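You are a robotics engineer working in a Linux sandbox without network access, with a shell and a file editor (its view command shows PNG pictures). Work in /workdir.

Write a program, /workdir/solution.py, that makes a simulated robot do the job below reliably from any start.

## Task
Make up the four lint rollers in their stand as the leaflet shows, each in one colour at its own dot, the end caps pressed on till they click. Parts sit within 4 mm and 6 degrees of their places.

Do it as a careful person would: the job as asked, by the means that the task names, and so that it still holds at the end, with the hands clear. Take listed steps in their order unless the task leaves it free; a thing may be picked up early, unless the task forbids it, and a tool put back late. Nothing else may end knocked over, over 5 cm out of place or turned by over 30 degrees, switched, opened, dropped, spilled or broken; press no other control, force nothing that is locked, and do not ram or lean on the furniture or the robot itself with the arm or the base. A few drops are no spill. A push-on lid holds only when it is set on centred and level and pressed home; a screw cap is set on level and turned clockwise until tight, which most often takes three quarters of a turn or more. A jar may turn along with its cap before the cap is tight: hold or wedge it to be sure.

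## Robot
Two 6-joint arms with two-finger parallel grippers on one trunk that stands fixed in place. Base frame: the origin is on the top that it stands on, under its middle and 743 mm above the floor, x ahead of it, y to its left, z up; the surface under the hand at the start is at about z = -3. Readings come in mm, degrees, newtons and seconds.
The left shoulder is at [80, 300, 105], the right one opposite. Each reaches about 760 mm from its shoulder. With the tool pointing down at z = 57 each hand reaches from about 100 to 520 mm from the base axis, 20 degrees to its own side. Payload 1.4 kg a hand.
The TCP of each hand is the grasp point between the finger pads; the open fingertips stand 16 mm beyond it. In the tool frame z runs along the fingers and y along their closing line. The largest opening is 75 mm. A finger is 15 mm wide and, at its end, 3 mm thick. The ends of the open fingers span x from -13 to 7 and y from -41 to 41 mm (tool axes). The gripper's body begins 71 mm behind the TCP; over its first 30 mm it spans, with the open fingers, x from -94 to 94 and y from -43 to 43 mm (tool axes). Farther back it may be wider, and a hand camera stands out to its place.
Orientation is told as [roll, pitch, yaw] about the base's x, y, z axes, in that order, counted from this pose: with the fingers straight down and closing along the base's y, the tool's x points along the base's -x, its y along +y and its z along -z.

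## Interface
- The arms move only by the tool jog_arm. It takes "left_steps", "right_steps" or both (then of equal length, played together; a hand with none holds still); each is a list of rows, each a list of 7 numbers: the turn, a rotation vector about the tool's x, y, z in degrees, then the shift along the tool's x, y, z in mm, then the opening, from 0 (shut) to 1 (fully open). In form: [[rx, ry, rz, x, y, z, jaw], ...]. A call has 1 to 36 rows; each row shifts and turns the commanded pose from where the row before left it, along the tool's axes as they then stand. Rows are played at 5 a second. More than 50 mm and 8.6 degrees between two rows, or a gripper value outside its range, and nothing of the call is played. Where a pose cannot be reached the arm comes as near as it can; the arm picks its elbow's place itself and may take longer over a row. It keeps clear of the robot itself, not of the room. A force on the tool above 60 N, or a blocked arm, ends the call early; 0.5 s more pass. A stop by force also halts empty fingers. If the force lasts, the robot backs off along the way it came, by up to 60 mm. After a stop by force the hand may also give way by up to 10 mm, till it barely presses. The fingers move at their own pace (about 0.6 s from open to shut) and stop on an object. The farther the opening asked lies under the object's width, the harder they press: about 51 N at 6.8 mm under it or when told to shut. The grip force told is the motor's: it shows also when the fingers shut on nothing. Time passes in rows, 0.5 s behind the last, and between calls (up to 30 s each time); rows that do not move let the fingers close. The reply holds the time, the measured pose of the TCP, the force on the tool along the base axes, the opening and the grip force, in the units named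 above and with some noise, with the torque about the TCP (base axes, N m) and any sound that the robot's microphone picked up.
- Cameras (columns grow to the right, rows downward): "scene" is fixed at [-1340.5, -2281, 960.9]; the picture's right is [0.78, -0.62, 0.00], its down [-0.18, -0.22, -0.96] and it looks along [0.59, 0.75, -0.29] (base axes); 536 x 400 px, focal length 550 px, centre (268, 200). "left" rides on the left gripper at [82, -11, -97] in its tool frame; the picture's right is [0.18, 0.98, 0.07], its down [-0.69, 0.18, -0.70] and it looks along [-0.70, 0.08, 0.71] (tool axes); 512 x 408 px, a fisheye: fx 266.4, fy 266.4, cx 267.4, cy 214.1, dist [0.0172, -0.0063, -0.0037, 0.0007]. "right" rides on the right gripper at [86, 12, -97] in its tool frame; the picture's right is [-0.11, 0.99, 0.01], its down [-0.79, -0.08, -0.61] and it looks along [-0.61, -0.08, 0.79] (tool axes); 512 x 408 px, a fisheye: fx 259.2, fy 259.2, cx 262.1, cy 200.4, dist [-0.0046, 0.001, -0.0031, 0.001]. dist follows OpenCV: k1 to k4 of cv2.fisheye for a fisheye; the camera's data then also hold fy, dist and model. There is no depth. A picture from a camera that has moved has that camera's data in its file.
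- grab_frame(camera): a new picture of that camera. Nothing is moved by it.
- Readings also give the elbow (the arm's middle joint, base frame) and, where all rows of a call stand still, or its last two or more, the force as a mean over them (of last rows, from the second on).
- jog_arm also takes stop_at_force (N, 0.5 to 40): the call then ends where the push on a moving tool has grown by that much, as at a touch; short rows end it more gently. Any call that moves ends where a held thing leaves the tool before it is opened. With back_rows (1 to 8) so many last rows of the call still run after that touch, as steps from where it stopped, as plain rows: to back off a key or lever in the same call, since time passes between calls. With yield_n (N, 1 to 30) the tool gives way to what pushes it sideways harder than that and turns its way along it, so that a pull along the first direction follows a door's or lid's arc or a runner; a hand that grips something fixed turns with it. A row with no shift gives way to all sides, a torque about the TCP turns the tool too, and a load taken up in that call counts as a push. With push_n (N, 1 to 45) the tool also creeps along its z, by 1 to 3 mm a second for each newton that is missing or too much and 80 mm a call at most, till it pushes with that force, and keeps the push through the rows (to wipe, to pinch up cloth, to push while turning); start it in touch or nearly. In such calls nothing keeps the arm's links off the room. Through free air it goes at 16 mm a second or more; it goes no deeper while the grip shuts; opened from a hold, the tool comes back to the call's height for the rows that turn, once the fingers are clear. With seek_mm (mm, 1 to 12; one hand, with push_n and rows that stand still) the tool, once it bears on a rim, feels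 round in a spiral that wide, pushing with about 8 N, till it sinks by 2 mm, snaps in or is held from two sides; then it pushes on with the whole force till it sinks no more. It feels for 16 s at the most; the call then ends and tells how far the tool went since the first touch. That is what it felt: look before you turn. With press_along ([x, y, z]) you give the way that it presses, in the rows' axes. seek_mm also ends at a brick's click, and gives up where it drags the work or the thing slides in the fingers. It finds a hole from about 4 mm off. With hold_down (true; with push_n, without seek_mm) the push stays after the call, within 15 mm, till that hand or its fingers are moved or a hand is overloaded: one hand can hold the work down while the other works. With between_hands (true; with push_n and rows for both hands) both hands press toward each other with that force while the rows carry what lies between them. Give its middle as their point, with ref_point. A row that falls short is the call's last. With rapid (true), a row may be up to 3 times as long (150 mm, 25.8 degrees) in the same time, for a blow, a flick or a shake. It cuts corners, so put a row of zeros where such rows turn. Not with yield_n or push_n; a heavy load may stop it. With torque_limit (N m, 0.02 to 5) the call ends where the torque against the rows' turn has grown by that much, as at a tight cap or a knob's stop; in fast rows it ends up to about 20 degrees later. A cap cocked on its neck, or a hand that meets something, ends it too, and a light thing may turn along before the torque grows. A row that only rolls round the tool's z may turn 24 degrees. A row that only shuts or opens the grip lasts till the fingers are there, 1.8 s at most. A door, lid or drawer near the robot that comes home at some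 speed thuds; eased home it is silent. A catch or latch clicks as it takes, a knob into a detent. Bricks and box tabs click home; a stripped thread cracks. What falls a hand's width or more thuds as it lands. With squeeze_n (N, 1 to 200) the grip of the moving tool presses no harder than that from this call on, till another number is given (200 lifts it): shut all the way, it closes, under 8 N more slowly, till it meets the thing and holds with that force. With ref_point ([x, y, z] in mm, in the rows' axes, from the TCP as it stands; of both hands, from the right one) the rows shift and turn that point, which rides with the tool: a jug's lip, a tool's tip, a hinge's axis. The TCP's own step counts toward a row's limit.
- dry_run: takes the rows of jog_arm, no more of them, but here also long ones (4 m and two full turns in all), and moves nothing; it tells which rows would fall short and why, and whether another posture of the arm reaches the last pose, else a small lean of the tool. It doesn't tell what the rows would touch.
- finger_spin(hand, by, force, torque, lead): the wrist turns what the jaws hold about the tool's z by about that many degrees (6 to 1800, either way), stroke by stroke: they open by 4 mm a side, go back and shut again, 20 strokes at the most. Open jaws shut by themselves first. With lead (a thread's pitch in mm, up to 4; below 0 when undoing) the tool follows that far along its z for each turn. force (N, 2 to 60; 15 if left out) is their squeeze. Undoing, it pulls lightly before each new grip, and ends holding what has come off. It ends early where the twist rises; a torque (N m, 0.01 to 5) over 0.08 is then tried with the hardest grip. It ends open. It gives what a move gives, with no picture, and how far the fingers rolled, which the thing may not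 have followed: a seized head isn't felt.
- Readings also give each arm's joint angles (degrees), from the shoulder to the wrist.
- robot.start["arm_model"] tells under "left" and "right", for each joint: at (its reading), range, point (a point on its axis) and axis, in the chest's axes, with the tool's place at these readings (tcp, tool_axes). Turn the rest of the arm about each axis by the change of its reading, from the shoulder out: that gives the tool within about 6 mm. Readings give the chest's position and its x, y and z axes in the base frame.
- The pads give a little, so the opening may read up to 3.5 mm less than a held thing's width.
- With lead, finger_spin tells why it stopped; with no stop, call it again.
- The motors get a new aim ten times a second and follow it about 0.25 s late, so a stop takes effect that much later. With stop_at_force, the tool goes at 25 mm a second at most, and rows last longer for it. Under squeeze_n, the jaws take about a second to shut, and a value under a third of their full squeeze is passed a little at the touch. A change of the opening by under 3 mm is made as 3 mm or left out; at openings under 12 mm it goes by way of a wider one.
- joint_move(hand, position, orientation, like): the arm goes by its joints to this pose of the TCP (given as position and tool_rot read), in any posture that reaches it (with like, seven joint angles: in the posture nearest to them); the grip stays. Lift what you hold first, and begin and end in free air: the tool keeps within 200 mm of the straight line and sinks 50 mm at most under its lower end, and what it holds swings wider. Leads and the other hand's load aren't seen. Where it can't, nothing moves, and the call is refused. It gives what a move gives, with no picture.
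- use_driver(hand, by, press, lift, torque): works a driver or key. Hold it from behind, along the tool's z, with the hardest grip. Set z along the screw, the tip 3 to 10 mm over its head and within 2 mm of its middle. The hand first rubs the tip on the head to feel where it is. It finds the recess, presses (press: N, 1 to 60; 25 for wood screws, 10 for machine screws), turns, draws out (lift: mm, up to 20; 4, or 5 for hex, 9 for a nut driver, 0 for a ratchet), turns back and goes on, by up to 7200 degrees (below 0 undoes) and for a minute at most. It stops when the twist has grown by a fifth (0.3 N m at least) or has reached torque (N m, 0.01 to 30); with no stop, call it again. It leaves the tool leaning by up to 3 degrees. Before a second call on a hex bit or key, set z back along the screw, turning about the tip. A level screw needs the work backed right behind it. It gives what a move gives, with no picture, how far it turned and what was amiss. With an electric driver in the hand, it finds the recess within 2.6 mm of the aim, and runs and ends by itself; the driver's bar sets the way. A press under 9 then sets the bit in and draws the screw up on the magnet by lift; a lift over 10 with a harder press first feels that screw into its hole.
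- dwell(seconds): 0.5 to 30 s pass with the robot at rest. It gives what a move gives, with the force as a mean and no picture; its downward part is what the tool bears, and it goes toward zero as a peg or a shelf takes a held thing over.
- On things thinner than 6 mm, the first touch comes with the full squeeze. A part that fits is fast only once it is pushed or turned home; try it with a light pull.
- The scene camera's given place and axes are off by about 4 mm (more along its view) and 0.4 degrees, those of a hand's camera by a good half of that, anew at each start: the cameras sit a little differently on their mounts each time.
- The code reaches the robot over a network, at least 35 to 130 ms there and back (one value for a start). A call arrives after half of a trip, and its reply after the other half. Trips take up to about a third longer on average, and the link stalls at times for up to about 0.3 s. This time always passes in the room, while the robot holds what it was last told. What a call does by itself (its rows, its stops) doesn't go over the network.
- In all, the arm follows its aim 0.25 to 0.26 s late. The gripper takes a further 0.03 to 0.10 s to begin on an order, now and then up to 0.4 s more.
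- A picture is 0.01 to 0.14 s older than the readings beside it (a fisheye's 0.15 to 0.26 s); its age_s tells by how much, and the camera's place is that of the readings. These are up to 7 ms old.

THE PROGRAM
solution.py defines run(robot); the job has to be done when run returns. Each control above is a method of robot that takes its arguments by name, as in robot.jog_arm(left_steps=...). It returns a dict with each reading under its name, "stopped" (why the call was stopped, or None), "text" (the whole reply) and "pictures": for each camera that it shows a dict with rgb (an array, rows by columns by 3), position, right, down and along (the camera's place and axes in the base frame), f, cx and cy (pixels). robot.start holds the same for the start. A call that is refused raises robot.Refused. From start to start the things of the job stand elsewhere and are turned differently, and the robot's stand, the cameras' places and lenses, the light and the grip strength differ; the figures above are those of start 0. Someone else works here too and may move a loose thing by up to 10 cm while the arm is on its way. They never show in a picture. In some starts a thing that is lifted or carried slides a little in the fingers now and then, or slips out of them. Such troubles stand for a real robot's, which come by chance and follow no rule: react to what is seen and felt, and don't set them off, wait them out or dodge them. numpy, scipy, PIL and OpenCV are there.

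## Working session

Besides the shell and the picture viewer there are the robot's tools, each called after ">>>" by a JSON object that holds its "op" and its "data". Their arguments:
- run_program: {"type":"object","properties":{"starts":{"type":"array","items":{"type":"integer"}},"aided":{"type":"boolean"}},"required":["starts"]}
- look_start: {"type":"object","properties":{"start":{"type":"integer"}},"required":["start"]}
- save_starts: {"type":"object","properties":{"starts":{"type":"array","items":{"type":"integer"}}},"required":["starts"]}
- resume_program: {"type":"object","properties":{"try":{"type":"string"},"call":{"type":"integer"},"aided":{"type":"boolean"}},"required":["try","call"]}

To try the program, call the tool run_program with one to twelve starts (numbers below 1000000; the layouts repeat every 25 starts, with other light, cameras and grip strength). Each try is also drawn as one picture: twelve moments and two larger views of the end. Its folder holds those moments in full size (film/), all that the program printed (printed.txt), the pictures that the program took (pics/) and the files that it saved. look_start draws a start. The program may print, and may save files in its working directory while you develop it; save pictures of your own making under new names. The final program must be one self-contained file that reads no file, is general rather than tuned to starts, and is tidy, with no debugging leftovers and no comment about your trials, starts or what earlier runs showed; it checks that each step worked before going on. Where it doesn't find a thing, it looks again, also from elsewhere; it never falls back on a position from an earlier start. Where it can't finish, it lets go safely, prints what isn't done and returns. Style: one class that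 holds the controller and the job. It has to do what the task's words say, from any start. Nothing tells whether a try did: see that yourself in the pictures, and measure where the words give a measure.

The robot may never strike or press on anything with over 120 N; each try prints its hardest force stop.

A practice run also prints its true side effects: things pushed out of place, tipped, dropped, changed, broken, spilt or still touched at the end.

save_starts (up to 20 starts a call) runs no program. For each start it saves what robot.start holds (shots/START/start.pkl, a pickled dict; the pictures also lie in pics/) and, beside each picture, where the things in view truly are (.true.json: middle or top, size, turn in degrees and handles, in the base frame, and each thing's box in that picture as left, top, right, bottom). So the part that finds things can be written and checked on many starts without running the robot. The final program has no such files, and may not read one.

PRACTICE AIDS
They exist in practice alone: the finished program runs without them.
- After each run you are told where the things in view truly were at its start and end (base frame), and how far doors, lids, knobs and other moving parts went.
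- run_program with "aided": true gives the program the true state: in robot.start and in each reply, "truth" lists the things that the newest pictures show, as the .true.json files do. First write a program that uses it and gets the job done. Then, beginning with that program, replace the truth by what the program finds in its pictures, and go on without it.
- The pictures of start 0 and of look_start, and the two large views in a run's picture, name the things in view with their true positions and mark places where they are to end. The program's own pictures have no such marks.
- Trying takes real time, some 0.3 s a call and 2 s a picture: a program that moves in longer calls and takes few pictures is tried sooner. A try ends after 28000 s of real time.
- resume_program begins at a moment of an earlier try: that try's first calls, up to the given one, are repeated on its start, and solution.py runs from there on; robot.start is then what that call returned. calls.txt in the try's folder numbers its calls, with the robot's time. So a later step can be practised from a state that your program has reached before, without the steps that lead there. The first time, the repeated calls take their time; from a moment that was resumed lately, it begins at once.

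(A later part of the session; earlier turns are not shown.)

View /workdir/tmp/a.png

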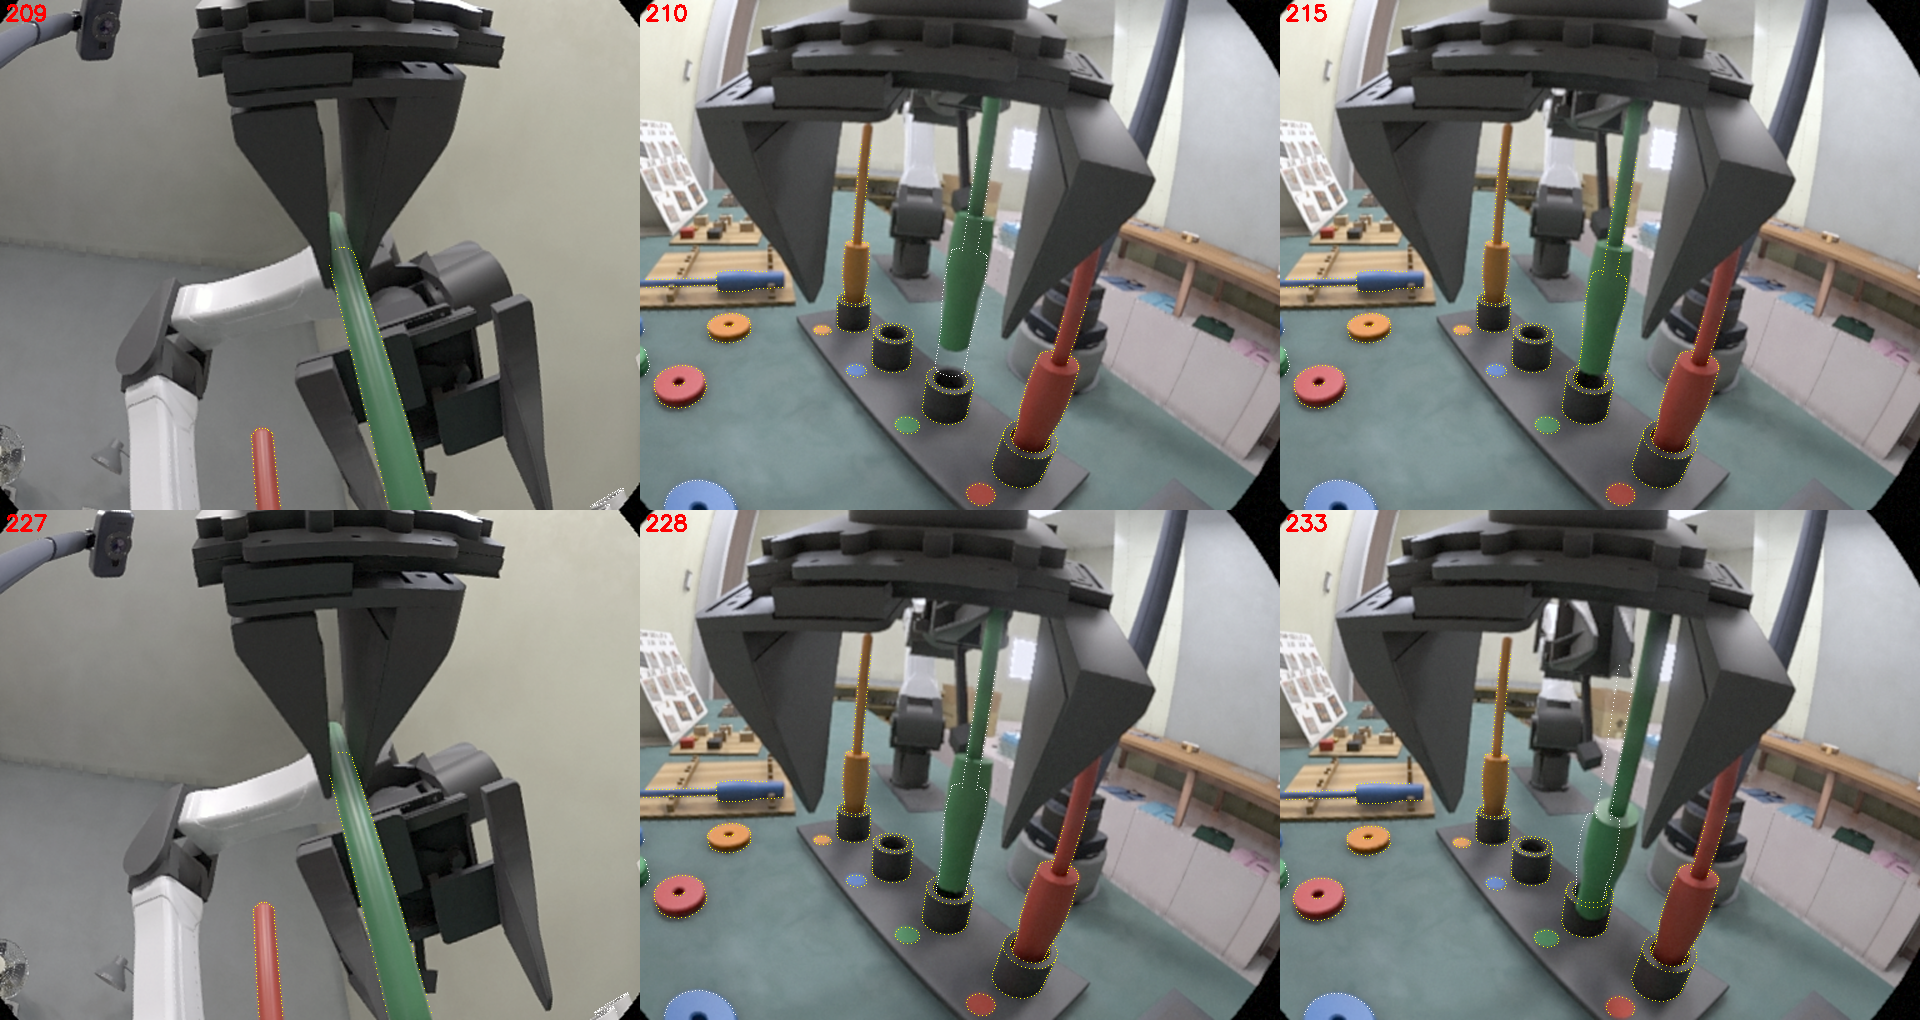

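```bash
cd /workdir && wc -l src/*.py && cat src/f_job.py
```

```text
   381 src/a_geometry.py
   391 src/b_vision.py
   588 src/c_belief.py
   388 src/d_motion.py
   307 src/e_plan.py
   372 src/f_job.py
  2427 total

    # ------------------------------------------------------------------------------------------ handling a part

    def watch(self):
        """Look with both cameras. For each thing's slot: True if one sees it, False if it is missing, else None."""
        first, second = (self.look(arm).seen for arm in sorted(self.arms.values(), key=lambda arm: not arm.held))
        return {slot: seen if second[slot] is None else seen or second[slot] for slot, seen in first.items()}

    def verify(self, thing):
        """Whether a thing is seen where it is believed to be, if need be from other viewpoints."""
        seen = self.watch()[thing.slot]
        for _ in range(2):
            view = not seen and self.look_at(self.middle(thing))
            seen = view.seen[thing.slot] if view else seen
        return seen

    def stand_by(self, arm, seat, placing, postures):
        """Take the other arm out of the way of this one's postures, to where it sees the seat from the side."""
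        other = self.arms[OTHER[arm.hand]]
        mouth, heading = self.seat_pose(seat)[0] + Z * seat.entry, np.cross(placing.R[:, 1], Z)
        if not self.viewpoint(other, mouth, 210, 25, heading, np.vstack([postures, placing.postures, arm.q]), 25):
            self.withdraw(other)

    def upended(self, thing):
        """A part's pose on its parent, counted from its other end."""
        return thing.p + thing.R[:, 2] * HEIGHT[thing.kind] * self.scale, thing.R @ turn(0, 180)

    def pick_up(self, arm, thing, picking):
        """Take a part from where it rests, looking at it on the way in, and lift it."""
        def grasp(back):
            p, R = self.pose(thing)
            return p + R @ (picking.p - back * picking.R[:, 2]), R @ picking.R

        planned, hover = grasp(0)[0], grasp(picking.way_in)
        self.attempt = arm, picking.postures[0]
        arm.jaw = min(picking.width + GRASP_ROOM, FULL_OPENING)
        self.travel(arm, joint_angles(arm, *hover))
        for back, tolerance in ((14, 2.5), (0, 1.1)):
            view = self.study(self.still_picture(arm))
            seen, axis = view.seen[thing.slot], self.pose(thing)[1][:, 2]
            if seen and thing.kind == "cap" and self.top_side(thing, self.middle(thing), axis, [view]) @ axis < 0:
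                self.put(thing, "lying", None, *self.upended(thing), np.ones(6))
                self.glide(arm, *hover)
                raise RuntimeError(f"the {thing.colour} cap lies the other way round")
            if seen is False or (back and not seen) or length(grasp(0)[0] - planned) > 10:
                thing.missed += not seen
                self.glide(arm, *hover)
                raise RuntimeError(f"the {thing.colour} {thing.kind} is not where it was")
            if not self.settle(arm, *grasp(back), tolerance):
                thing.snags.append(picking.p[2])
                self.glide(arm, *hover)
                raise RuntimeError(f"the hand does not get to the {thing.colour} {thing.kind}")
        self.set_jaws(arm, 0, SQUEEZE[thing.kind])
        if not -5 < arm.opening - picking.width < 1:
            thing.snags.append(picking.p[2])
            self.set_jaws(arm, picking.width + GRASP_ROOM)
            self.loosen(thing, 3)
            self.glide(arm, *hover)
            raise RuntimeError(f"the fingers did not close on the {thing.colour} {thing.kind} alone")
        if picking.upended:
            thing.p, thing.R = self.upended(thing)
        arm.held, arm.width, arm.origin = thing, picking.width, self.present_seat(thing)
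        self.put(thing, "held", arm, *self.pose(thing), np.full(6, 0.2))
        self.loosen(thing, 1.2)
        thing.p[1] -= (thing.p - thing.R[:, 2] * (thing.p @ thing.R[:, 2]))[1]
        p, R = self.pose(arm)
        self.glide(arm, p + Z * picking.lift, R)
        self.check_hold(arm)

    def check_hold(self, arm):
        """Measure how a part sits in the fingers, where it may have tipped, or slid down or along its axis."""
        def support(p, slack):
            thing.p = p
            fit = self.fit_outline(view, thing, slack)
            return fit.support if fit else 0

        thing, view = arm.held, self.still_picture(arm)
        places = [thing.p] + [thing.p - way * slide for way in (thing.R[:, 2], self.pose(arm)[1][2])
                              for slide in np.arange(5, 0.15 * HEIGHT[thing.kind] + 10, 5)]
        supports = np.array([support(p, 1.5) for p in places])
        slid = supports.max() > max(supports[0] + 0.06, 0.45)
        tipped = supports[0] > support(places[0], 0) + 0.1
        thing.p = places[supports.argmax() if slid else 0]
        self.loosen(thing, 2 if slid or tipped else 0.5)
        if not self.study(view).seen[thing.slot]:
            self.measure_anew(thing, self.still_picture(arm))

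    def measure_anew(self, thing, view):
        """Look for a held part well round where it is believed to be."""
        covariance = self.covariance.copy()
        self.loosen(thing, 3)
        if not self.track(view, thing, 4):
            self.covariance = covariance

    def carrying_pose(self, arm, seat, placing, height, offset=0):
        """The tool pose that holds the part as it is to rest in a seat, this far above the seat."""
        p, R = self.seat_pose(seat)
        axes = align(placing.R @ arm.held.R[:, 2], R[:, 2]) @ placing.R
        return p + self.way_up(seat) * height + offset - axes @ arm.held.p, axes

    def offset_from(self, seat, thing):
        """How far a part's foot is above a seat, and its way aside from there."""
        offset, up = self.pose(thing)[0] - self.seat_pose(seat)[0], self.way_up(seat)
        return offset @ up, offset - up * (offset @ up)

    def line_up(self, arm, seat, placing, aside):
        """Bring the held part just over the mouth of its seat, in hops that get the joints past their friction."""
        bias = np.zeros(3)
        for hop in range(7):
            self.glide(arm, *self.carrying_pose(arm, seat, placing, seat.entry + 11, 4 * placing.R[:, 1]))
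            self.glide(arm, *self.carrying_pose(arm, seat, placing, seat.entry + 3, aside + bias))
            miss = self.offset_from(seat, arm.held)[1] - aside
            if length(miss) < LINE_UP[arm.held.kind] * (1 + hop / 6):
                return
            bias = np.clip(bias - 0.5 * miss, -3, 3)

    def stir(self, arm, seat, placing, height):
        """Lower a handle in a narrow spiral, so that it finds the hole under its socket's funnel."""
        shares = np.linspace(0, 1, 17)[1:]
        top = self.offset_from(seat, arm.held)[0]
        p, R = self.carrying_pose(arm, seat, placing, top + (height - top) * shares[:, None],
                                  turn(2, 720 * shares) @ X * np.minimum(12 - 12 * shares, 3)[:, None])
        self.drive(arm, joint_angles(arm, p, R[None]), free=False)

    def engage(self, arm, seat, placing):
        """Line the held part up with its seat and start it; where it catches, lift it and try again a bit aside."""
        def entered():
            height, aside = self.offset_from(seat, thing)
            return self.clicked or (height < seat.entry - ENTERED[thing.kind] and length(aside) < 3.5)

        thing, goal = arm.held, max(seat.entry - 11, 0)
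        for attempt in range(14):
            self.glide(arm, *self.carrying_pose(arm, seat, placing, seat.entry + 9))
            if attempt % 3 == 2:
                self.measure_anew(thing, self.still_picture(self.arms[OTHER[arm.hand]]))
            elif attempt:
                self.check_hold(arm)
            self.play(arm, [arm.command])
            seen = self.watch()
            if False in (seen[thing.slot], seen[seat.parent.slot]) and attempt < 2:
                continue
            if seat.parent.missed >= 3:
                break
            radius = 0.5 * LINE_UP[thing.kind] * np.sqrt(max(attempt - 1, 0))
            self.line_up(arm, seat, placing, turn(2, 137.5 * attempt) @ X * radius)
            p, R = self.pose(arm)
            self.glide(arm, p - (self.offset_from(seat, thing)[0] - goal) * self.way_up(seat), R, 4, free=False)
            if seat.rest == "socketed" and not entered():
                self.stir(arm, seat, placing, goal)
            self.shake(seat)
            if entered() and self.watch() and entered():
                return
        self.glide(arm, *self.carrying_pose(arm, seat, placing, seat.entry + ARRIVAL[thing.kind]))
        raise RuntimeError(f"the {thing.colour} {thing.kind} does not go on")

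    def shake(self, seat):
        """What carries a seat may have shifted when it was touched."""
        self.loosen(self.stand, 0.15)
        for thing in self.roller(seat.parent):
            self.loosen(thing, 0.5)

    def lower(self, arm, seat, placing):
        """Lower the held part toward its seat, as far as planned or as the arm reaches."""
        heights = np.arange(placing.slide - 1, self.offset_from(seat, arm.held)[0] - 2, 2)
        heights = [height for height in heights
                   if joint_room(arm, joint_angles(arm, *self.carrying_pose(arm, seat, placing, height))) > -4.5]
        for height in heights[::15][::-1]:
            self.glide(arm, *self.carrying_pose(arm, seat, placing, height), step=8, free=False)

    def back_off(self, arm, distance, upward):
        """Draw the open fingers away from a part: upward, or as nearly backward as the arm can."""
        p, R = self.pose(arm)
        goals = p + distance * unit(np.linspace(Z if upward else -R[:, 2], Z, 6))
        room = joint_room(arm, joint_angles(arm, goals, R[None]))
        self.glide(arm, goals[np.minimum(room, -3).argmax()], R)

    def set_down(self, arm, seat):
        """Bring the held part to a seat, lower it, let go and see that it sits there."""
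        thing = arm.held
        placing = self.placing_as_held(arm, seat)
        if placing.merit == -np.inf:
            raise RuntimeError(f"the {thing.colour} {thing.kind} can't be brought to its seat as it is held")
        self.attempt, self.clicked = (arm, placing.postures[0]), False
        arrival = self.carrying_pose(arm, seat, placing, seat.entry + ARRIVAL[thing.kind])
        self.travel(arm, joint_angles(arm, *arrival))
        self.check_hold(arm)
        if seat.entry:
            if self.arms[OTHER[arm.hand]].watched is None:
                self.stand_by(arm, seat, placing, arm.q)
            self.engage(arm, seat, placing)
        self.lower(arm, seat, placing)
        self.set_jaws(arm, arm.width + RELEASE_ROOM)
        arm.held = None
        self.put(thing, seat.rest, seat.parent, *self.seat_pose(seat), LANDING[seat.rest])
        thing.seat, thing.home = seat.name, self.clicked
        self.shake(seat)
        self.back_off(arm, placing.retreat, placing.upward)
        self.play(arm, [arm.command])
        if not self.verify(thing):
            raise RuntimeError(f"the {thing.colour} {thing.kind} is not seen in its seat")
        if self.offset_from(seat, thing)[0] > 5:
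            if seat.rest == "socketed":
                self.put(thing, "lying", None, *self.pose(thing), np.ones(6))
            raise RuntimeError(f"the {thing.colour} {thing.kind} is not down in its seat")

    def push_down(self, arm):
        """Push straight down with the fingertips, harder and harder till there is a click."""
        def fingertips():
            p, R = self.read_pose(arm.hand)
            return p + R @ FINGERTIPS

        spot, chain, rest = fingertips(), arm_chain(AS_READ[arm.hand], arm.q), arm.command
        steering, commands = np.zeros(3), [rest]
        try:
            for force in PUSHES:
                commands.append(rest + deflection(chain, spot, steering - Z * force))
                self.play(arm, np.linspace(*commands[-2:], 3)[1:])
                drift = (fingertips() - spot) * [1, 1, 0]
                if self.clicked or length(drift) > 14:
                    break
                steering -= 0.25 * drift
        except RuntimeError:
            commands = [rest]
        self.play(arm, commands[::-1])

    def press_on(self, cap):
        """Press a cap home with the shut fingertips on its middle."""
        def over_cap(height):
            p, R = self.pose(cap)
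            return p + R[:, 2] * HEIGHT["cap"] * self.scale + Z * height - pressing.R @ FINGERTIPS, pressing.R

        seat = self.seat(*cap.seat)
        cap.pressings += 1
        arm, pressing = self.best_pressing(cap)
        self.attempt, self.clicked = (arm, pressing.postures[0]), False
        self.stand_by(arm, seat, pressing, arm.q)
        arm.jaw = 0
        self.travel(arm, joint_angles(arm, *over_cap(28)))
        self.study(self.still_picture(arm))
        self.glide(arm, *over_cap(10))
        self.play(arm, [arm.command])
        if not self.watch()[cap.slot]:
            raise RuntimeError(f"the {cap.colour} cap is not on its roller")
        if not self.settle(arm, *over_cap(4), 1.0, FINGERTIPS):
            raise RuntimeError(f"the fingertips do not get to the {cap.colour} cap")
        try:
            self.glide(arm, *over_cap(-3), free=False)
            self.push_down(arm)
            self.glide(arm, *over_cap(28), free=False)
        finally:
            cap.home = self.clicked
        self.shake(seat)
        self.covariance[cap.slot + 2, cap.slot + 2] += 9
        self.play(arm, [arm.command])
        self.watch()
        if not cap.home:
            raise RuntimeError(f"the {cap.colour} cap did not click")

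    def slide_stand(self):
        """Slide the empty stand a little, by its end socket, away from an arm that has no room to work there."""
        def grasp(p, R, height=0):
            return p + R @ socket + Z * height, R @ pinching.R

        stand, width = self.stand, 2 * RADIUS["socket"] * self.scale
        end = 3 * self.elbow_room(*self.pose(stand))[::3].argmin()
        socket = (socket_place(end) + Z * (HEIGHT["socket"] - 5)) * self.scale
        arm, pinching = self.best_pinching(socket)
        self.attempt = arm, pinching.postures[0]
        self.withdraw(self.arms[OTHER[arm.hand]])
        arm.jaw = width + GRASP_ROOM
        self.travel(arm, joint_angles(arm, *grasp(*self.pose(stand), LIFT)))
        if not self.study(self.still_picture(arm)).seen[stand.slot]:
            stand.missed += 1
            raise RuntimeError("the stand is not where it was")
        self.glide(arm, *grasp(*self.pose(stand), 30))
        if self.settle(arm, *grasp(*self.pose(stand)), 2):
            stand.slid, before = True, self.pose(arm)[0]
            self.set_jaws(arm, 0, SQUEEZE["handle"])
            self.glide(arm, *grasp(*self.dragged(socket, self.best_drag(socket))), step=5, free=False)
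            shift = (self.pose(arm)[0] - before) * [1, 1, 0]
            self.put(stand, "standing", None, *self.dragged(socket, shift), [5, 5, 9, 0.02, 0.02, 3])
            self.set_jaws(arm, width + GRASP_ROOM)
        self.back_off(arm, LIFT, True)
        if not stand.slid or not self.verify(stand):
            raise RuntimeError("the stand is not seen in its new place")

    # ------------------------------------------------------------------------------------------ the whole job

    def lacking(self, kind):
        """The colours of the rollers that don't have their part of this kind yet."""
        return [colour for colour in COLOURS
                if not self.occupant(kind, colour) or self.occupant(kind, colour).colour not in (colour, "grey")]

    def stand_is_cramped(self):
        return (not self.stand.slid and len(self.free_sockets()) == 4
                and self.elbow_room(*self.pose(self.stand)).min() < ELBOW_ROOM)

    def loose_caps(self):
        """The caps that sit on their rollers but haven't clicked, the least pressed first."""
        caps = [thing for thing in self.things if thing.kind == "cap" and thing.seat and not thing.home]
        return sorted(caps, key=lambda cap: cap.pressings)

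    def carry_out(self, move):
        self.stand_by(move.arm, move.seat, move.placing, move.picking.postures)
        self.pick_up(move.arm, move.thing, move.picking)
        self.set_down(move.arm, move.seat)

    def put_back(self, arm):
        """Free a hand after a setback: set down what it still holds, or note that this has slipped out."""
        thing = arm.held
        if arm.opening < arm.width - 6:
            self.lose(thing)
            arm.held = None
            return
        seats = [arm.origin] + self.spare_seats(thing)
        seats.sort(key=lambda seat: seat.rest == "lying" and thing.kind != "handle")
        for fall, seat in product((0, 30), seats):
            placing = self.placing_as_held(arm, seat)
            if placing.merit > -np.inf and (seat.entry or placing.slide <= fall):
                self.set_down(arm, seat)
                return
        raise RuntimeError(f"there is no place to set down the {thing.colour} {thing.kind}")

    def inspect(self):
        """Look at each roller once more; True if nothing is missing from any."""
        for colour in COLOURS:
            self.look_at(self.seat_pose(self.seat("core", colour))[0] + Z * 60)
        return all(thing.missed < 2 for thing in self.things)

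    def work(self):
        """Fit the parts in the leaflet's order, and take up again after each setback."""
        views, setbacks = self.survey(), 0
        for step in range(MOST_STEPS):
            self.attempt = None
            try:
                for arm in self.arms.values():
                    if arm.held:
                        self.put_back(arm)
                self.search([] if step else views)
                kind = next((kind for kind in ORDER if self.lacking(kind)), None)
                if self.stand_is_cramped() and setbacks < 5:
                    self.slide_stand()
                elif any(cap.pressings < 3 or not kind for cap in self.loose_caps()):
                    self.press_on(self.loose_caps()[0])
                elif kind:
                    self.carry_out(self.next_move(kind, self.lacking(kind)))
                elif self.inspect():
                    return
            except Exception as setback:
                print("Setback:", setback)
                if self.attempt:
                    self.attempt[0].failures.append(self.attempt[1])
                setbacks += SETBACKS / 2 if str(setback).startswith("not found") else 1
                if setbacks > SETBACKS:
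                    raise

    def run(self):
        """Do the job; in any case end with the hands empty and clear, and tell what isn't done."""
        try:
            self.work()
        except Exception as error:
            print("Stopped:", error)
        for arm in 2 * list(self.arms.values()):
            try:
                if arm.held:
                    self.put_back(arm)
                self.withdraw(arm)
            except Exception as error:
                print("While clearing away:", error)
        undone = [f"no {kind} at {', '.join(self.lacking(kind))}" for kind in ORDER if self.lacking(kind)]
        undone += [f"the {cap.colour} cap has not clicked" for cap in self.loose_caps()]
        print("Not done: " + "; ".join(undone) if undone else "All four rollers are made up.")
```

```bash
cd /workdir && sed -n 1,330p src/c_belief.py
```

```text
# ---------------------------------------------------------------------------------------------------- the job

# The filter holds both arms' errors, the bench's height, the kit's scale and then six values for each thing.
BENCH, SCALE = 2 * len(ARM_ERRORS), 2 * len(ARM_ERRORS) + 1

# How much a thing may shift and turn when it is brushed, by how it rests.
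GIVE = {"standing": [2, 2, 0.02, 0.02, 0.02, 0.7], "lying": [2, 2, 0.7, 0.7, 0.7, 1.5],
        "held": [1.5, 0.3, 1.5, 0.5, 3, 0.5], "socketed": [0.5, 0.5, 0.05, 0.8, 0.8, 0],
        "threaded": [0.5, 0.5, 0.1, 0.5, 0.5, 0]}
LANDING = {"standing": [1.5, 1.5, 9, 0.02, 0.02, 0], "lying": [3, 3, 2, 1.5, 1.5, 2],
           "socketed": [0.8, 0.8, 2, 1.2, 1.2, 0], "threaded": [0.6, 0.6, 2, 0.5, 0.5, 0]}

# For each kind of part, in the leaflet's order: the height of its seat, how far above that it starts to engage, how
# much lower it is surely in, how much higher it arrives, how well it has to be lined up, how far it may slide down by
# itself, how far the fingers back off from it, how hard they hold it and what it weighs.
ORDER = ("handle", "ring", "core", "refill", "cap")
DISCS, TUBES = ("ring", "cap"), ("core", "refill")
SEAT_HEIGHT = dict(zip(ORDER, (11.8, 91, 101.5, 101.3, 205.2)))
ENTRY = dict(zip(ORDER, (29.4, 120, 109.5, 99.9, 5.8)))
ENTERED = dict(zip(ORDER, (6.8, 4.5, 4.5, 4.5, 2.4)))
ARRIVAL = dict(zip(ORDER, (22, 22, 18, 28, 18)))
LINE_UP = dict(zip(ORDER, (1.2, 1.1, 1.1, 0.7, 0.9)))
SLIDES = dict(zip(ORDER, ([0, 10, 16], [10, 20, 30, 40, 50, 65, 80], [0, 20, 40, 60], [0, 20, 40, 60], [0])))
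BACK_OFF = dict(zip(ORDER, (50, 50, 65, 65, 35)))
SQUEEZE = dict(zip(ORDER, (35, 30, 25, 18, 30)))
WEIGHT = dict(zip(ORDER, (0.3, 0.12, 0.3, 0.3, 0.12)))

# The forces with which a cap is pushed, one after the other, till it clicks.
PUSHES = np.arange(4, 53, 4.0)

# How much wider than a part the jaws open to take it and to leave it, how far from its column an arm can work, how
# high a part is lifted, how far a travelling arm likes to keep from things, and the width of the robot's workplace.
GRASP_ROOM, RELEASE_ROOM, ELBOW_ROOM, LIFT, BERTH, WORK_WIDTH = 22, 16, 132, 46, 32, 1240

# The merit above which a move is easy, and after how many setbacks or steps the job is given up.
EASY, SETBACKS, MOST_STEPS = 2.2, 16, 70

# The first pictures: the arm's swing to its own side, the tool's reach and height, its tilt and its turn.
SURVEY = ((0, 310, 160, 0, 15), (33, 290, 160, 0, -20), (35, 185, 160, 0, 5), (-3, 175, 160, 0, 15),
          (-42, 175, 160, 0, 0), (-72, 200, 160, 0, -10), (-70, 300, 160, 0, -15), (-58, 370, 165, 5, 25),
          (-38, 280, 160, 0, -15), (-30, 270, 225, 22, 10), (-24, 380, 170, 8, 20))
SEARCH = [(x, y, 0) for y in (120, 280, -30, -190, 400, -380, -540) for x in (120, 280, 440, 590)
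          if x < 500 or y > 0]

# Directions in the tool frame in which a hand camera sees past its own fingers.
GLANCES = unit(np.array([[-0.45, 0, 1], [-0.45, -0.45, 1], [-0.45, 0.45, 1], [-0.9, 0, 1]]))


class RollerJob:
    """Controls both arms, keeps track of the parts and makes up the rollers."""

    def __init__(self, robot):
        self.robot = robot
        self.reading = robot.start
        self.random = np.random.default_rng(0)
        self.arms = {}
        for index, hand in enumerate(SIDE):
            p, R = self.read_pose(hand)
            picture = robot.start["pictures"][hand]
            axes = Rotation.from_matrix(np.column_stack([picture[key] for key in ("right", "down", "along")]))
            self.arms[hand] = Record(
                kind="arm", hand=hand, slot=index * len(ARM_ERRORS), errors=ARM_ERRORS.copy(), held=None,
                mount=(R.T @ (picture["position"] - p), R.T @ axes.as_matrix()), q=joint_angles(AS_READ[hand], p, R),
                opening=FULL_OPENING, jaw=FULL_OPENING, aim=None, command=None, slack=np.zeros(6), watched=None,
                palettes=[], failures=[], lag=LAG.copy(), lag_covariance=LAG_SPREAD[:, None] ** 2 * np.eye(4),
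                adrift=False, anchored_lag=None)
        self.bench, self.scale, self.clicked, self.attempt = -3.0, 1.0, False, None
        self.covariance = np.diag(np.r_[ARM_SPREAD, ARM_SPREAD, 6, 0.06] ** 2)
        self.things, self.boxes, self.trays, self.stand = [], [], [], None
        self.bare, self.foreign = (np.full(BENCH_GRID.shape[:2], share, np.float32) for share in (UNSEEN, 0))

    # ------------------------------------------------------------------------------------------ what is believed

    def read_pose(self, hand):
        R = Rotation.from_euler("xyz", self.reading[hand + "_tool_rot"], degrees=True).as_matrix()
        return np.array(self.reading[hand + "_position"]), R @ TOOL_DOWN

    def take_reading(self, reading):
        """Adopt a reply's readings. What was known of an arm's errors in its last posture fades as it moves."""
        self.reading = reading
        for arm in self.arms.values():
            q = joint_angles(AS_READ[arm.hand], *self.read_pose(arm.hand))
            moved = np.where(np.abs(q - arm.q).max() > 0.15, q - arm.q, 0)
            kept, span = np.exp(-length(moved) / 10), slice(arm.slot + PLAY.start, arm.slot + STRAY.stop)
            arm.errors[PLAY.start:STRAY.stop] *= kept
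            self.covariance[span] *= kept
            self.covariance[:, span] *= kept
            self.doubt(arm, np.sqrt(1 - kept ** 2))
            arm.slack = np.clip(arm.slack + moved / 0.13, -1, 1)
            arm.q, arm.opening = q, reading[arm.hand + "_opening"]

    def doubt(self, arm, times):
        """Become less sure of the errors that an arm has in its present posture."""
        span = slice(arm.slot + PLAY.start, arm.slot + STRAY.stop)
        self.covariance[span, span] += np.diag(ARM_SPREAD[PLAY.start:STRAY.stop] * times) ** 2

    @staticmethod
    def error_weights(arm, q):
        """How much each of an arm's joint errors counts in a posture."""
        torques = gravity_torques(arm_chain(arm, q))
        backlash = np.clip(torques * [0, 0, 0, 16, 16, 16] - arm.slack, -1, 1)
        return np.array([np.ones(6), torques, backlash, np.ones(6)])

    def joint_errors(self, arm, q):
        return np.sum(self.error_weights(arm, q) * arm.errors[:PLAY.stop].reshape(4, 6), 0)

    def pose(self, body):
        """The believed pose of an arm's tool or of a thing; None stands for the base."""
        if body is None:
            return np.zeros(3), np.eye(3)
        if body.kind == "arm":
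            chain = arm_chain(body, self.posture(body))
            return chain.p, chain.R
        p, R = self.pose(body.parent)
        return p + R @ body.p, R @ body.R

    @staticmethod
    def camera_mount(arm):
        error = arm.errors[MOUNT]
        return arm.mount[0] + error[:3], rotation(error[3:]) @ arm.mount[1]

    def place_view(self, view):
        """Give a picture the believed pose of its camera."""
        (p, R), mount = self.pose(view.arm), self.camera_mount(view.arm)
        view.p, view.R = p + R @ mount[0], R @ mount[1]

    def sensitivity(self, body, point):
        """How a point on an arm's tool or on a thing shifts and turns with each value of the filter."""
        if body is None:
            return np.zeros((6, len(self.covariance)))
        if body.kind == "arm":
            M = self.sensitivity(None, point)
            jacobian = arm_jacobian(arm_chain(body, self.posture(body)), point)
            M[:, body.slot:body.slot + PLAY.stop] = np.tile(jacobian, 4) * self.error_weights(body, body.q).ravel()
            M[:3, body.slot + STRAY.start:body.slot + STRAY.stop] = np.eye(3)
            M[:, body.slot + BASE.start:body.slot + BASE.stop] = twist_map(SHOULDER[body.hand], np.eye(3), point)
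            return M
        M = self.sensitivity(body.parent, point)
        M[:, body.slot:body.slot + 6] = twist_map(self.pose(body)[0], self.pose(body.parent)[1], point)
        return M

    def seen_sensitivity(self, view, thing):
        """The same for a thing as a camera sees it, with the kit's scale as a seventh row."""
        point, mount = self.pose(thing)[0], view.arm.slot + MOUNT.start
        M = self.sensitivity(thing, point) - self.sensitivity(view.arm, point)
        M[:, mount:mount + 6] -= twist_map(view.p, self.pose(view.arm)[1], point)
        return np.vstack([M, np.eye(len(self.covariance))[SCALE]])

    def forget(self, slot, spread):
        span = slice(slot, slot + len(spread))
        self.covariance[span] = self.covariance[:, span] = 0
        self.covariance[span, span] = np.diag(np.square(spread))

    @staticmethod
    def give(thing):
        """The ways, as columns, in which a thing may shift and turn by itself; a held one turns about the TCP."""
        return twist_map(thing.p * (thing.rest != "held"), np.eye(3), thing.p) * GIVE[thing.rest]

    def loosen(self, thing, times=1.0):
        span = slice(thing.slot, thing.slot + 6)
        self.covariance[span, span] += self.give(thing) @ self.give(thing).T * times ** 2

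    def surprise(self, H, miss, noise):
        return miss @ np.linalg.solve(H @ self.covariance @ H.T + noise, miss)

    def correct(self, H, miss, noise):
        """One step of the Kalman filter."""
        gain = np.linalg.solve(H @ self.covariance @ H.T + noise, H @ self.covariance).T
        step = gain @ miss
        self.covariance -= gain @ H @ self.covariance
        self.covariance = (self.covariance + self.covariance.T) / 2
        self.bench += step[BENCH]
        self.scale += step[SCALE]
        for arm in self.arms.values():
            arm.errors += step[arm.slot:arm.slot + len(ARM_ERRORS)]
        for thing in self.things:
            thing.p = thing.p + step[thing.slot:thing.slot + 3]
            thing.R = rotation(step[thing.slot + 3:thing.slot + 6]) @ thing.R

    def put(self, thing, rest, parent, p, R, spread):
        """Believe that a thing rests this way on a parent, at about this pose in the base frame."""
        origin, axes = self.pose(parent)
        thing.rest, thing.parent, thing.p, thing.R, thing.missed = rest, parent, axes.T @ (p - origin), axes.T @ R, 0
        thing.seat, thing.home, thing.snags = None, False, []
        self.forget(thing.slot, spread)
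        if rest == "standing":
            H = np.zeros((1, len(self.covariance)))
            H[0, thing.slot + 2], H[0, BENCH] = 1, -1
            self.correct(H, np.array([self.bench - thing.p[2]]), np.array([[0.01]]))

    def add_thing(self, kind, colour):
        thing = Record(kind=kind, colour=colour, slot=len(self.covariance), rest=None, parent=None, p=np.zeros(3),
                       R=np.eye(3), seat=None, home=False, pressings=0, missed=0, last_place=None, snags=[])
        self.covariance = np.pad(self.covariance, (0, 6))
        self.things.append(thing)
        return thing

    def located(self):
        """The things whose place is known; the rollers' parts are lost along with their stand."""
        return [thing for thing in self.things if thing.rest and (self.stand.rest or not thing.seat)]

    # ------------------------------------------------------------------------------------------ seeing

    def visible(self, view, thing, points):
        """Which points of a thing neither the robot nor another thing hides in a picture."""
        clear = sample(view.lit, pixels_of(view, points), cv2.INTER_NEAREST) > 0
        for arm in self.arms.values():
            p, R = self.pose(arm)
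            for corners in gripper_pieces(arm.opening):
                clear &= ~hidden_by_piece(corners, (view.p - p) @ R, (points - p) @ R, 0 if thing is arm.held else 2)
            balls = HAND_BALLS[:0] if arm is view.arm else gripper_balls(0, arm.mount[0])[:-2 * len(FINGER_BALLS)]
            centres, radii = arm_balls(arm, self.posture(arm)[None], balls)
            clear &= ~hidden_by_balls(centres[0], radii, view.p, points)
        for centre, R, half in self.boxes:
            eye, local = (view.p - centre) @ R + X * half, (points - centre) @ R + X * half
            crossing = eye + (local - eye) * eye[0] / (eye[0] - local[:, :1])
            clear &= (local[:, 0] * eye[0] > 0) | (np.abs(crossing) > half).any(1)
        for other in self.located():
            if other is not thing:
                p, R = self.pose(other)
                R = R / self.scale
                clear[clear] = ~hidden_by_thing(other, (view.p - p) @ R, (points[clear] - p) @ R)
        return clear

    def expected_edges(self, view, thing, change=np.zeros(7)):
        """The visible outline of a thing whose pose and scale are changed a little, and how it moves with them."""
        p, R = self.pose(thing)
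        p, R, scale = p + change[:3], rotation(change[3:6]) @ R, self.scale + change[6]
        eye, rows = (view.p - p) @ R / scale, []
        for profile, place, tint in solids_of(thing):
            spacing = max(1.6, length(eye - place - Z * profile[:, 1].mean()) * 3 / view.lens["f"])
            points, tangents, outward, creases = outline(profile, eye - place, spacing, tint == "grey")
            across = unit(np.cross(tangents, points + place - eye))
            across *= np.sign(np.sum(across * outward, 1))[:, None]
            open_view = ~hidden_by_thing(thing, eye, place + points + 0.15 * across)
            rows.append(np.column_stack([(points + place) @ R.T * scale + p, tangents @ R.T, across @ R.T, creases,
                                         np.full(len(points), TINTS.index(tint))])[open_view])
        rows = np.vstack(rows)
        whole = len(rows)
        rows = rows[self.visible(view, thing, rows[:, :3])]
        points = rows[:, :3]
        pixels = pixels_of(view, points)
        rates = np.stack([(pixels_of(view, points + 0.01 * axis) - pixels) / 0.01 for axis in (X, Y, Z)], -1)
        normals = unit(np.einsum("nij,nj->ni", rates, rows[:, 3:6]))[:, ::-1] * [1, -1]
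        normals *= np.sign(np.einsum("ni,nij,nj->n", normals, rates, rows[:, 6:9]))[:, None]
        pull = np.einsum("ni,nij->nj", normals, rates)
        jacobian = np.column_stack([pull, np.cross(points - p, pull) * DEGREE, np.sum(pull * (points - p), 1) / scale])
        tints = rows[:, 10].astype(int)
        return Record(points=points, pixels=pixels, normals=normals, jacobian=jacobian, creases=rows[:, 9] > 0,
                      tints=tints, dots=(tints != TINTS.index("grey")) & (thing is self.stand),
                      share=len(rows) / max(whole, 1))

    def fit_outline(self, view, thing, slack):
        """Lay a thing's outline onto a picture. Gives how much of it is found and what that measures; else None."""
        H = self.seen_sensitivity(view, thing)
        give = H[:, thing.slot:thing.slot + 6] @ self.give(thing) * slack
        values, vectors = np.linalg.eigh(H @ self.covariance @ H.T + give @ give.T)
        root = 1.5 * vectors * np.sqrt(np.maximum(values, 0))
        change = np.zeros(7)
        for attempt in range(4):
            edge = self.expected_edges(view, thing, root @ change)
            if len(edge.pixels) < 14:
                return None
            jacobian = edge.jacobian @ root
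            reach = 3 if attempt else int(np.clip(2 * np.percentile(length(jacobian), 90), 3, 30))
            offsets, merit = edge_candidates(view, edge, reach)
            offsets += (jacobian @ change)[:, None]
            starts = change + np.vstack([np.zeros(7), self.random.normal(0, 0.7, (2 * reach - 6, 7))])
            before = change
            change, offsets, weights = match_edges(jacobian, offsets, merit, starts,
                                                   np.geomspace(max(reach / 3.5, 1.3), 0.6, 7))
            if np.abs(jacobian @ (change - before)).max() < 1.5:
                break
        found = weights > 0.17
        precision = weights * found / 0.3 ** 2 * min(1, 50 / max(found.sum(), 1))
        girth, heights = length(edge.jacobian[:, :3]), edge.points @ self.pose(thing)[1][:, 2]
        flaws = [0.2 * ~edge.creases, 0.15 * edge.normals, 0.03 * girth, 0.002 * girth * (heights - heights.mean()),
                 edge.jacobian[:, :2] * edge.dots[:, None]]
        A = np.column_stack([edge.jacobian, offsets, *flaws])
        normal = A.T * precision @ A + np.diag(np.arange(A.shape[1]) >= 8)
        normal -= normal[:, 8:] @ np.linalg.solve(normal[8:, 8:], normal[8:])
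        values, vectors = np.linalg.eigh(normal[:7, :7])
        values, vectors = values[values > 1e-4], vectors[:, values > 1e-4]
        rows = (vectors * np.sqrt(values)).T
        floor = rows * [0.1, 0.1, 0.1, 0.05, 0.05, 0.05, 0.002]
        support = min(found.mean(), 2 * np.mean(found & own_paint(view, edge, offsets - jacobian @ before)))
        return Record(support=support, count=found.sum(), share=edge.share, edge=edge, found=found,
                      measurement=(rows @ H, vectors.T @ normal[:7, 7] / np.sqrt(values),
                                   np.eye(len(rows)) + floor @ floor.T))

    def dots_agree(self, view, edge):
        """Whether the stand's dots had their colours when they were last in plain view; its sockets all look alike."""
        dots = edge.dots & (unit(view.p - edge.points)[:, 2] > 0.3)
        if dots.sum() >= 16:
            self.stand.dotted = own_paint(view, edge)[dots].mean() > 0.15
        return self.stand.dotted

    def track(self, view, thing, slack):
        """Refine the belief by a thing's outline. True if it is seen, False if it is missing, None if out of view.

        The slack tells how far the thing may have shifted; with much of it, a clear outline is believed anywhere.
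        A threaded part can't leave its rod, though, and so only draws its handle along a little.
        """
        self.place_view(view)
        p, R = self.pose(thing)
        ends = np.array([p + R @ (place + Z * height) * self.scale for profile, place, _ in solids_of(thing)
                         for height in np.linspace(0, profile[:, 1].max(), 4)])
        in_view = sample(view.lit, pixels_of(view, ends)).any() and length(ends - view.p).min() < 520
        fit = in_view and self.fit_outline(view, thing, slack)
        if not fit or (fit.share < 0.25 and (len(fit.found) < 24 or fit.support < 0.62 or slack > 1)):
            return None
        if thing is self.stand and not self.dots_agree(view, fit.edge):
            return False
        H, miss, noise = fit.measurement
        if fit.support < 0.45 or fit.count < 12 or self.surprise(H, miss, noise) > 30:
            afar = thing.rest == "held" and thing is not view.arm.held
            if afar or slack < 1 or fit.support < 0.62 or fit.share < 0.45 or fit.count < 23:
                painted = thing.colour in COLOURS and own_paint(view, self.expected_edges(view, thing)).mean() > 0.5
                return None if fit.share < 0.6 or len(fit.found) < 30 or painted else False
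            if thing.rest == "threaded":
                self.loosen(thing.parent, 0.15)
            else:
                self.loosen(thing, slack)
        self.correct(H, miss, noise * max(1, self.surprise(H, miss, noise) / 12) ** 2)
        return True

    def picture(self, arm):
        view = develop(self.robot.grab_frame(camera=arm.hand)["pictures"][arm.hand], self.camera_mount(arm),
                       arm.opening, arm.palettes)
        view.arm, view.reading, view.slack = arm, self.reading, arm.slack
```

```bash
cd /workdir && cat why.py show.py lg.sh mk.sh build.py; ls; ls runs | tail -30
```

```text
"""why.py run:n : each fit in a picture"""
from show import *
for d,n in items(sys.argv[1:]):
    j,v=at(d,n);old=j.fit_outline;o=[]
    def f(view,t,s):
        r=old(view,t,s)
        if r and r.share>0.25: o.append('%s%s(%s) %.2f/%.2f/%d S%.0f'%(t.colour[0],t.kind,t.seat[1][0] if t.seat else t.rest[0],r.support,r.share,r.count,j.surprise(*r.measurement)))
        return r
    j.fit_outline=f;P={t.slot:j.pose(t) for t in j.located()};e=v.arm.errors.copy();j.study(v);print(n,v.arm.hand,v.p.round(),v.arm.q.round(),'; '.join(o))
    print('   moved',*['%s%s %s %.1f'%(t.colour[0],t.kind,(j.pose(t)[0]-P[t.slot][0]).round(1),S.angle_between(j.pose(t)[1][:,2],P[t.slot][1][:,2])) for t in j.located() if S.length(j.pose(t)[0]-P[t.slot][0])>1],'play',v.arm.errors[S.PLAY],'off',v.arm.errors[S.OFFSET],'mount',v.arm.errors[S.MOUNT])
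"""show.py run:n ... : overlays of logged pictures (after studying them); run like 022_0; a bare n keeps the run"""
from dev import *
from mont import mont
import os
S=load()
def at(d,n,job=None):
    fs=sorted(glob.glob(d+'/v*.pkl'));f=min(fs,key=lambda f:abs(int(f[-8:-4])-n))
    st,h,pic=pickle.load(open(f,'rb'));j=S.RollerJob.__new__(S.RollerJob);vars(j).update(upgrade(st));j.robot=S.Record(grab_frame=lambda camera:{'pictures':{camera:pic}})
    if not hasattr(j.arms[h],'palettes'):
        import t1
        job=job or t1.setup(d if os.path.exists(d+'/log.pkl') else rd('017_1'))[1]
        for k in j.arms: j.arms[k].palettes=getattr(job.arms[k],'palettes',[])
    for a in j.arms.values(): vars(a).setdefault('failures',[])
    return j,j.picture(j.arms[h])
def rd(x): return glob.glob('/workdir/runs/'+(x.replace('_','_start') if '_' in x else x+'*'))[0]
def items(args):
    for a in args:
        if ':' in a: run,a=a.split(':')
        yield rd(run),int(a)
if __name__=='__main__':
    k=float(os.environ.get('K',1.5));ims=[]
    for d,n in items(sys.argv[1:]):
        j,v=at(d,n);j.study(v);im=overlay(S,j,v,k)[int(float(os.environ.get('TOP',100))*k):].copy();cv2.putText(im,str(n),(5,20),0,0.7,(0,0,255),2);ims.append(im)
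    mont(ims,'tmp/a.png',min(len(ims),int(os.environ.get('C',2))),1)
#!/bin/bash
for d in /workdir/runs/$1_start*; do echo "== ${d##*/} $(grep -E 'SURVEY|END' $d/log.txt | cut -c1-100 | tr '\n' ' ') moves $(grep -c MOVE $d/log.txt) pushes $(awk '/PRESS/{n=0} / push /{n++} /snap|click/{printf "%d ",n+1}' $d/log.txt)"; grep -E 'SETB|!!|Error|DROP|FOUND' $d/log.txt | grep -v -E 'heard: snap$|has slipped out|heard: thud' | sed "s/array//g; s/'carry_out', //g; s/; the commanded pose is now the measured one//; s/, approached as far as the arm can//" | cut -c1-170 | head -${2:-12}; done
#!/bin/bash
# mk.sh [run_start call] : build the logging version, optionally resuming from a checkpoint
cd /workdir; python build.py w_dev.py
[ -n "$1" ] && sed -i "s#RESUME=None#RESUME='/workdir/runs/$1/c$(printf %04d $2).pkl'#" solution.py
[ -n "$1" ] && python -c "import base64,zlib;print('CKPT=%r'%base64.b64encode(zlib.compress(open('runs/$1/c%04d.pkl'%$2,'rb').read())))" >> solution.py
[ -n "$SB" ] && sed -i "s#SETBACKS=3;#SETBACKS=$SB;#" solution.py
[ -n "$DROP" ] && sed -i "s#;DROP=0;#;DROP=$DROP;#" solution.py
python -c "import solution" && grep -o "SETBACKS=[0-9]*;.*" solution.py
import sys,dev
GUARD='''

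import faulthandler as _fh
_run=run
def run(robot):
    f=open('watchdog.txt','w')
    class G:
        start=robot.start;Refused=robot.Refused
        def __getattr__(s,name):
            def call(**k):
                _fh.cancel_dump_traceback_later();r=getattr(robot,name)(**k);_fh.dump_traceback_later(240,exit=True,file=f);return r
            return call
    _fh.dump_traceback_later(240,exit=True,file=f)
    try: _run(G())
    finally: _fh.cancel_dump_traceback_later()
'''
open('/workdir/solution.py','w').write(dev.source()+''.join(open(f).read() for f in sys.argv[1:])+(GUARD if sys.argv[1].startswith('w_') else ''))
base.py
build.py
cam0.py
dev.py
dr.py
e1.py
ed.py
ends.py
fake.py
fake2.py
kfit.py
kfit2.py
kin0.py
lay.py
lg.sh
main.py
mk.sh
mont.py
ortho.py
pics
runs
sfm.py
shots
show.py
slides.py
smoke.py
solution.py
src
st.py
start0
t1.py
t10.py
t100.py
t101.py
t102.py
t103.py
t104.py
t105.py
t106.py
t11.py
t110.py
t111.py
t112.py
t113.py
t114.py
t115.py
t116.py
t117.py
t12.py
t120.py
t121.py
t122.py
t123.py
t124.py
t125.py
t126.py
t127.py
t128.py
t129.py
t13.py
t130.py
t14.py
t15.py
t16.py
t17.py
t18.py
t19.py
t2.py
t20.py
t21.py
t22.py
t23.py
t24.py
t25.py
t26.py
t27.py
t28.py
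t29.py
t3.py
t30.py
t31.py
t32.py
t33.py
t34.py
t35.py
t36.py
t37.py
t38.py
t39.py
t4.py
t40.py
t41.py
t42.py
t43.py
t44.py
t45.py
t46.py
t47.py
t48.py
t49.py
t5.py
t50.py
t51.py
t52.py
t6.py
t60.py
t61.py
t62.py
t63.py
t64.py
t65.py
t66.py
t67.py
t68.py
t69.py
t7.py
t70.py
t71.py
t72.py
t73.py
t74.py
t75.py
t76.py
t77.py
t78.py
t79.py
t8.py
t80.py
t81.py
t82.py
t83.py
t84.py
t85.py
t86.py
t87.py
t88.py
t89.py
t9.py
t90.py
t91.py
t92.py
t93.py
t94.py
t95.py
t96.py
t97.py
t98.py
t99.py
tmp
tt.sh
w_dev.py
w_fr.py
w_g2.py
w_guard.py
w_lag.py
w_survey.py
why.py
zoom.py
037_start21
037_start46
037_start96
038_start46
039_start46
040_start109
040_start110
040_start112
040_start114
040_start115
040_start116
040_start117
040_start118
040_start119
040_start122
040_start123
040_start124
041_start114
042_start132
042_start133
042_start136
042_start138
042_start139
042_start143
042_start149
042_start150
042_start151
042_start152
042_start154
042_start155
```

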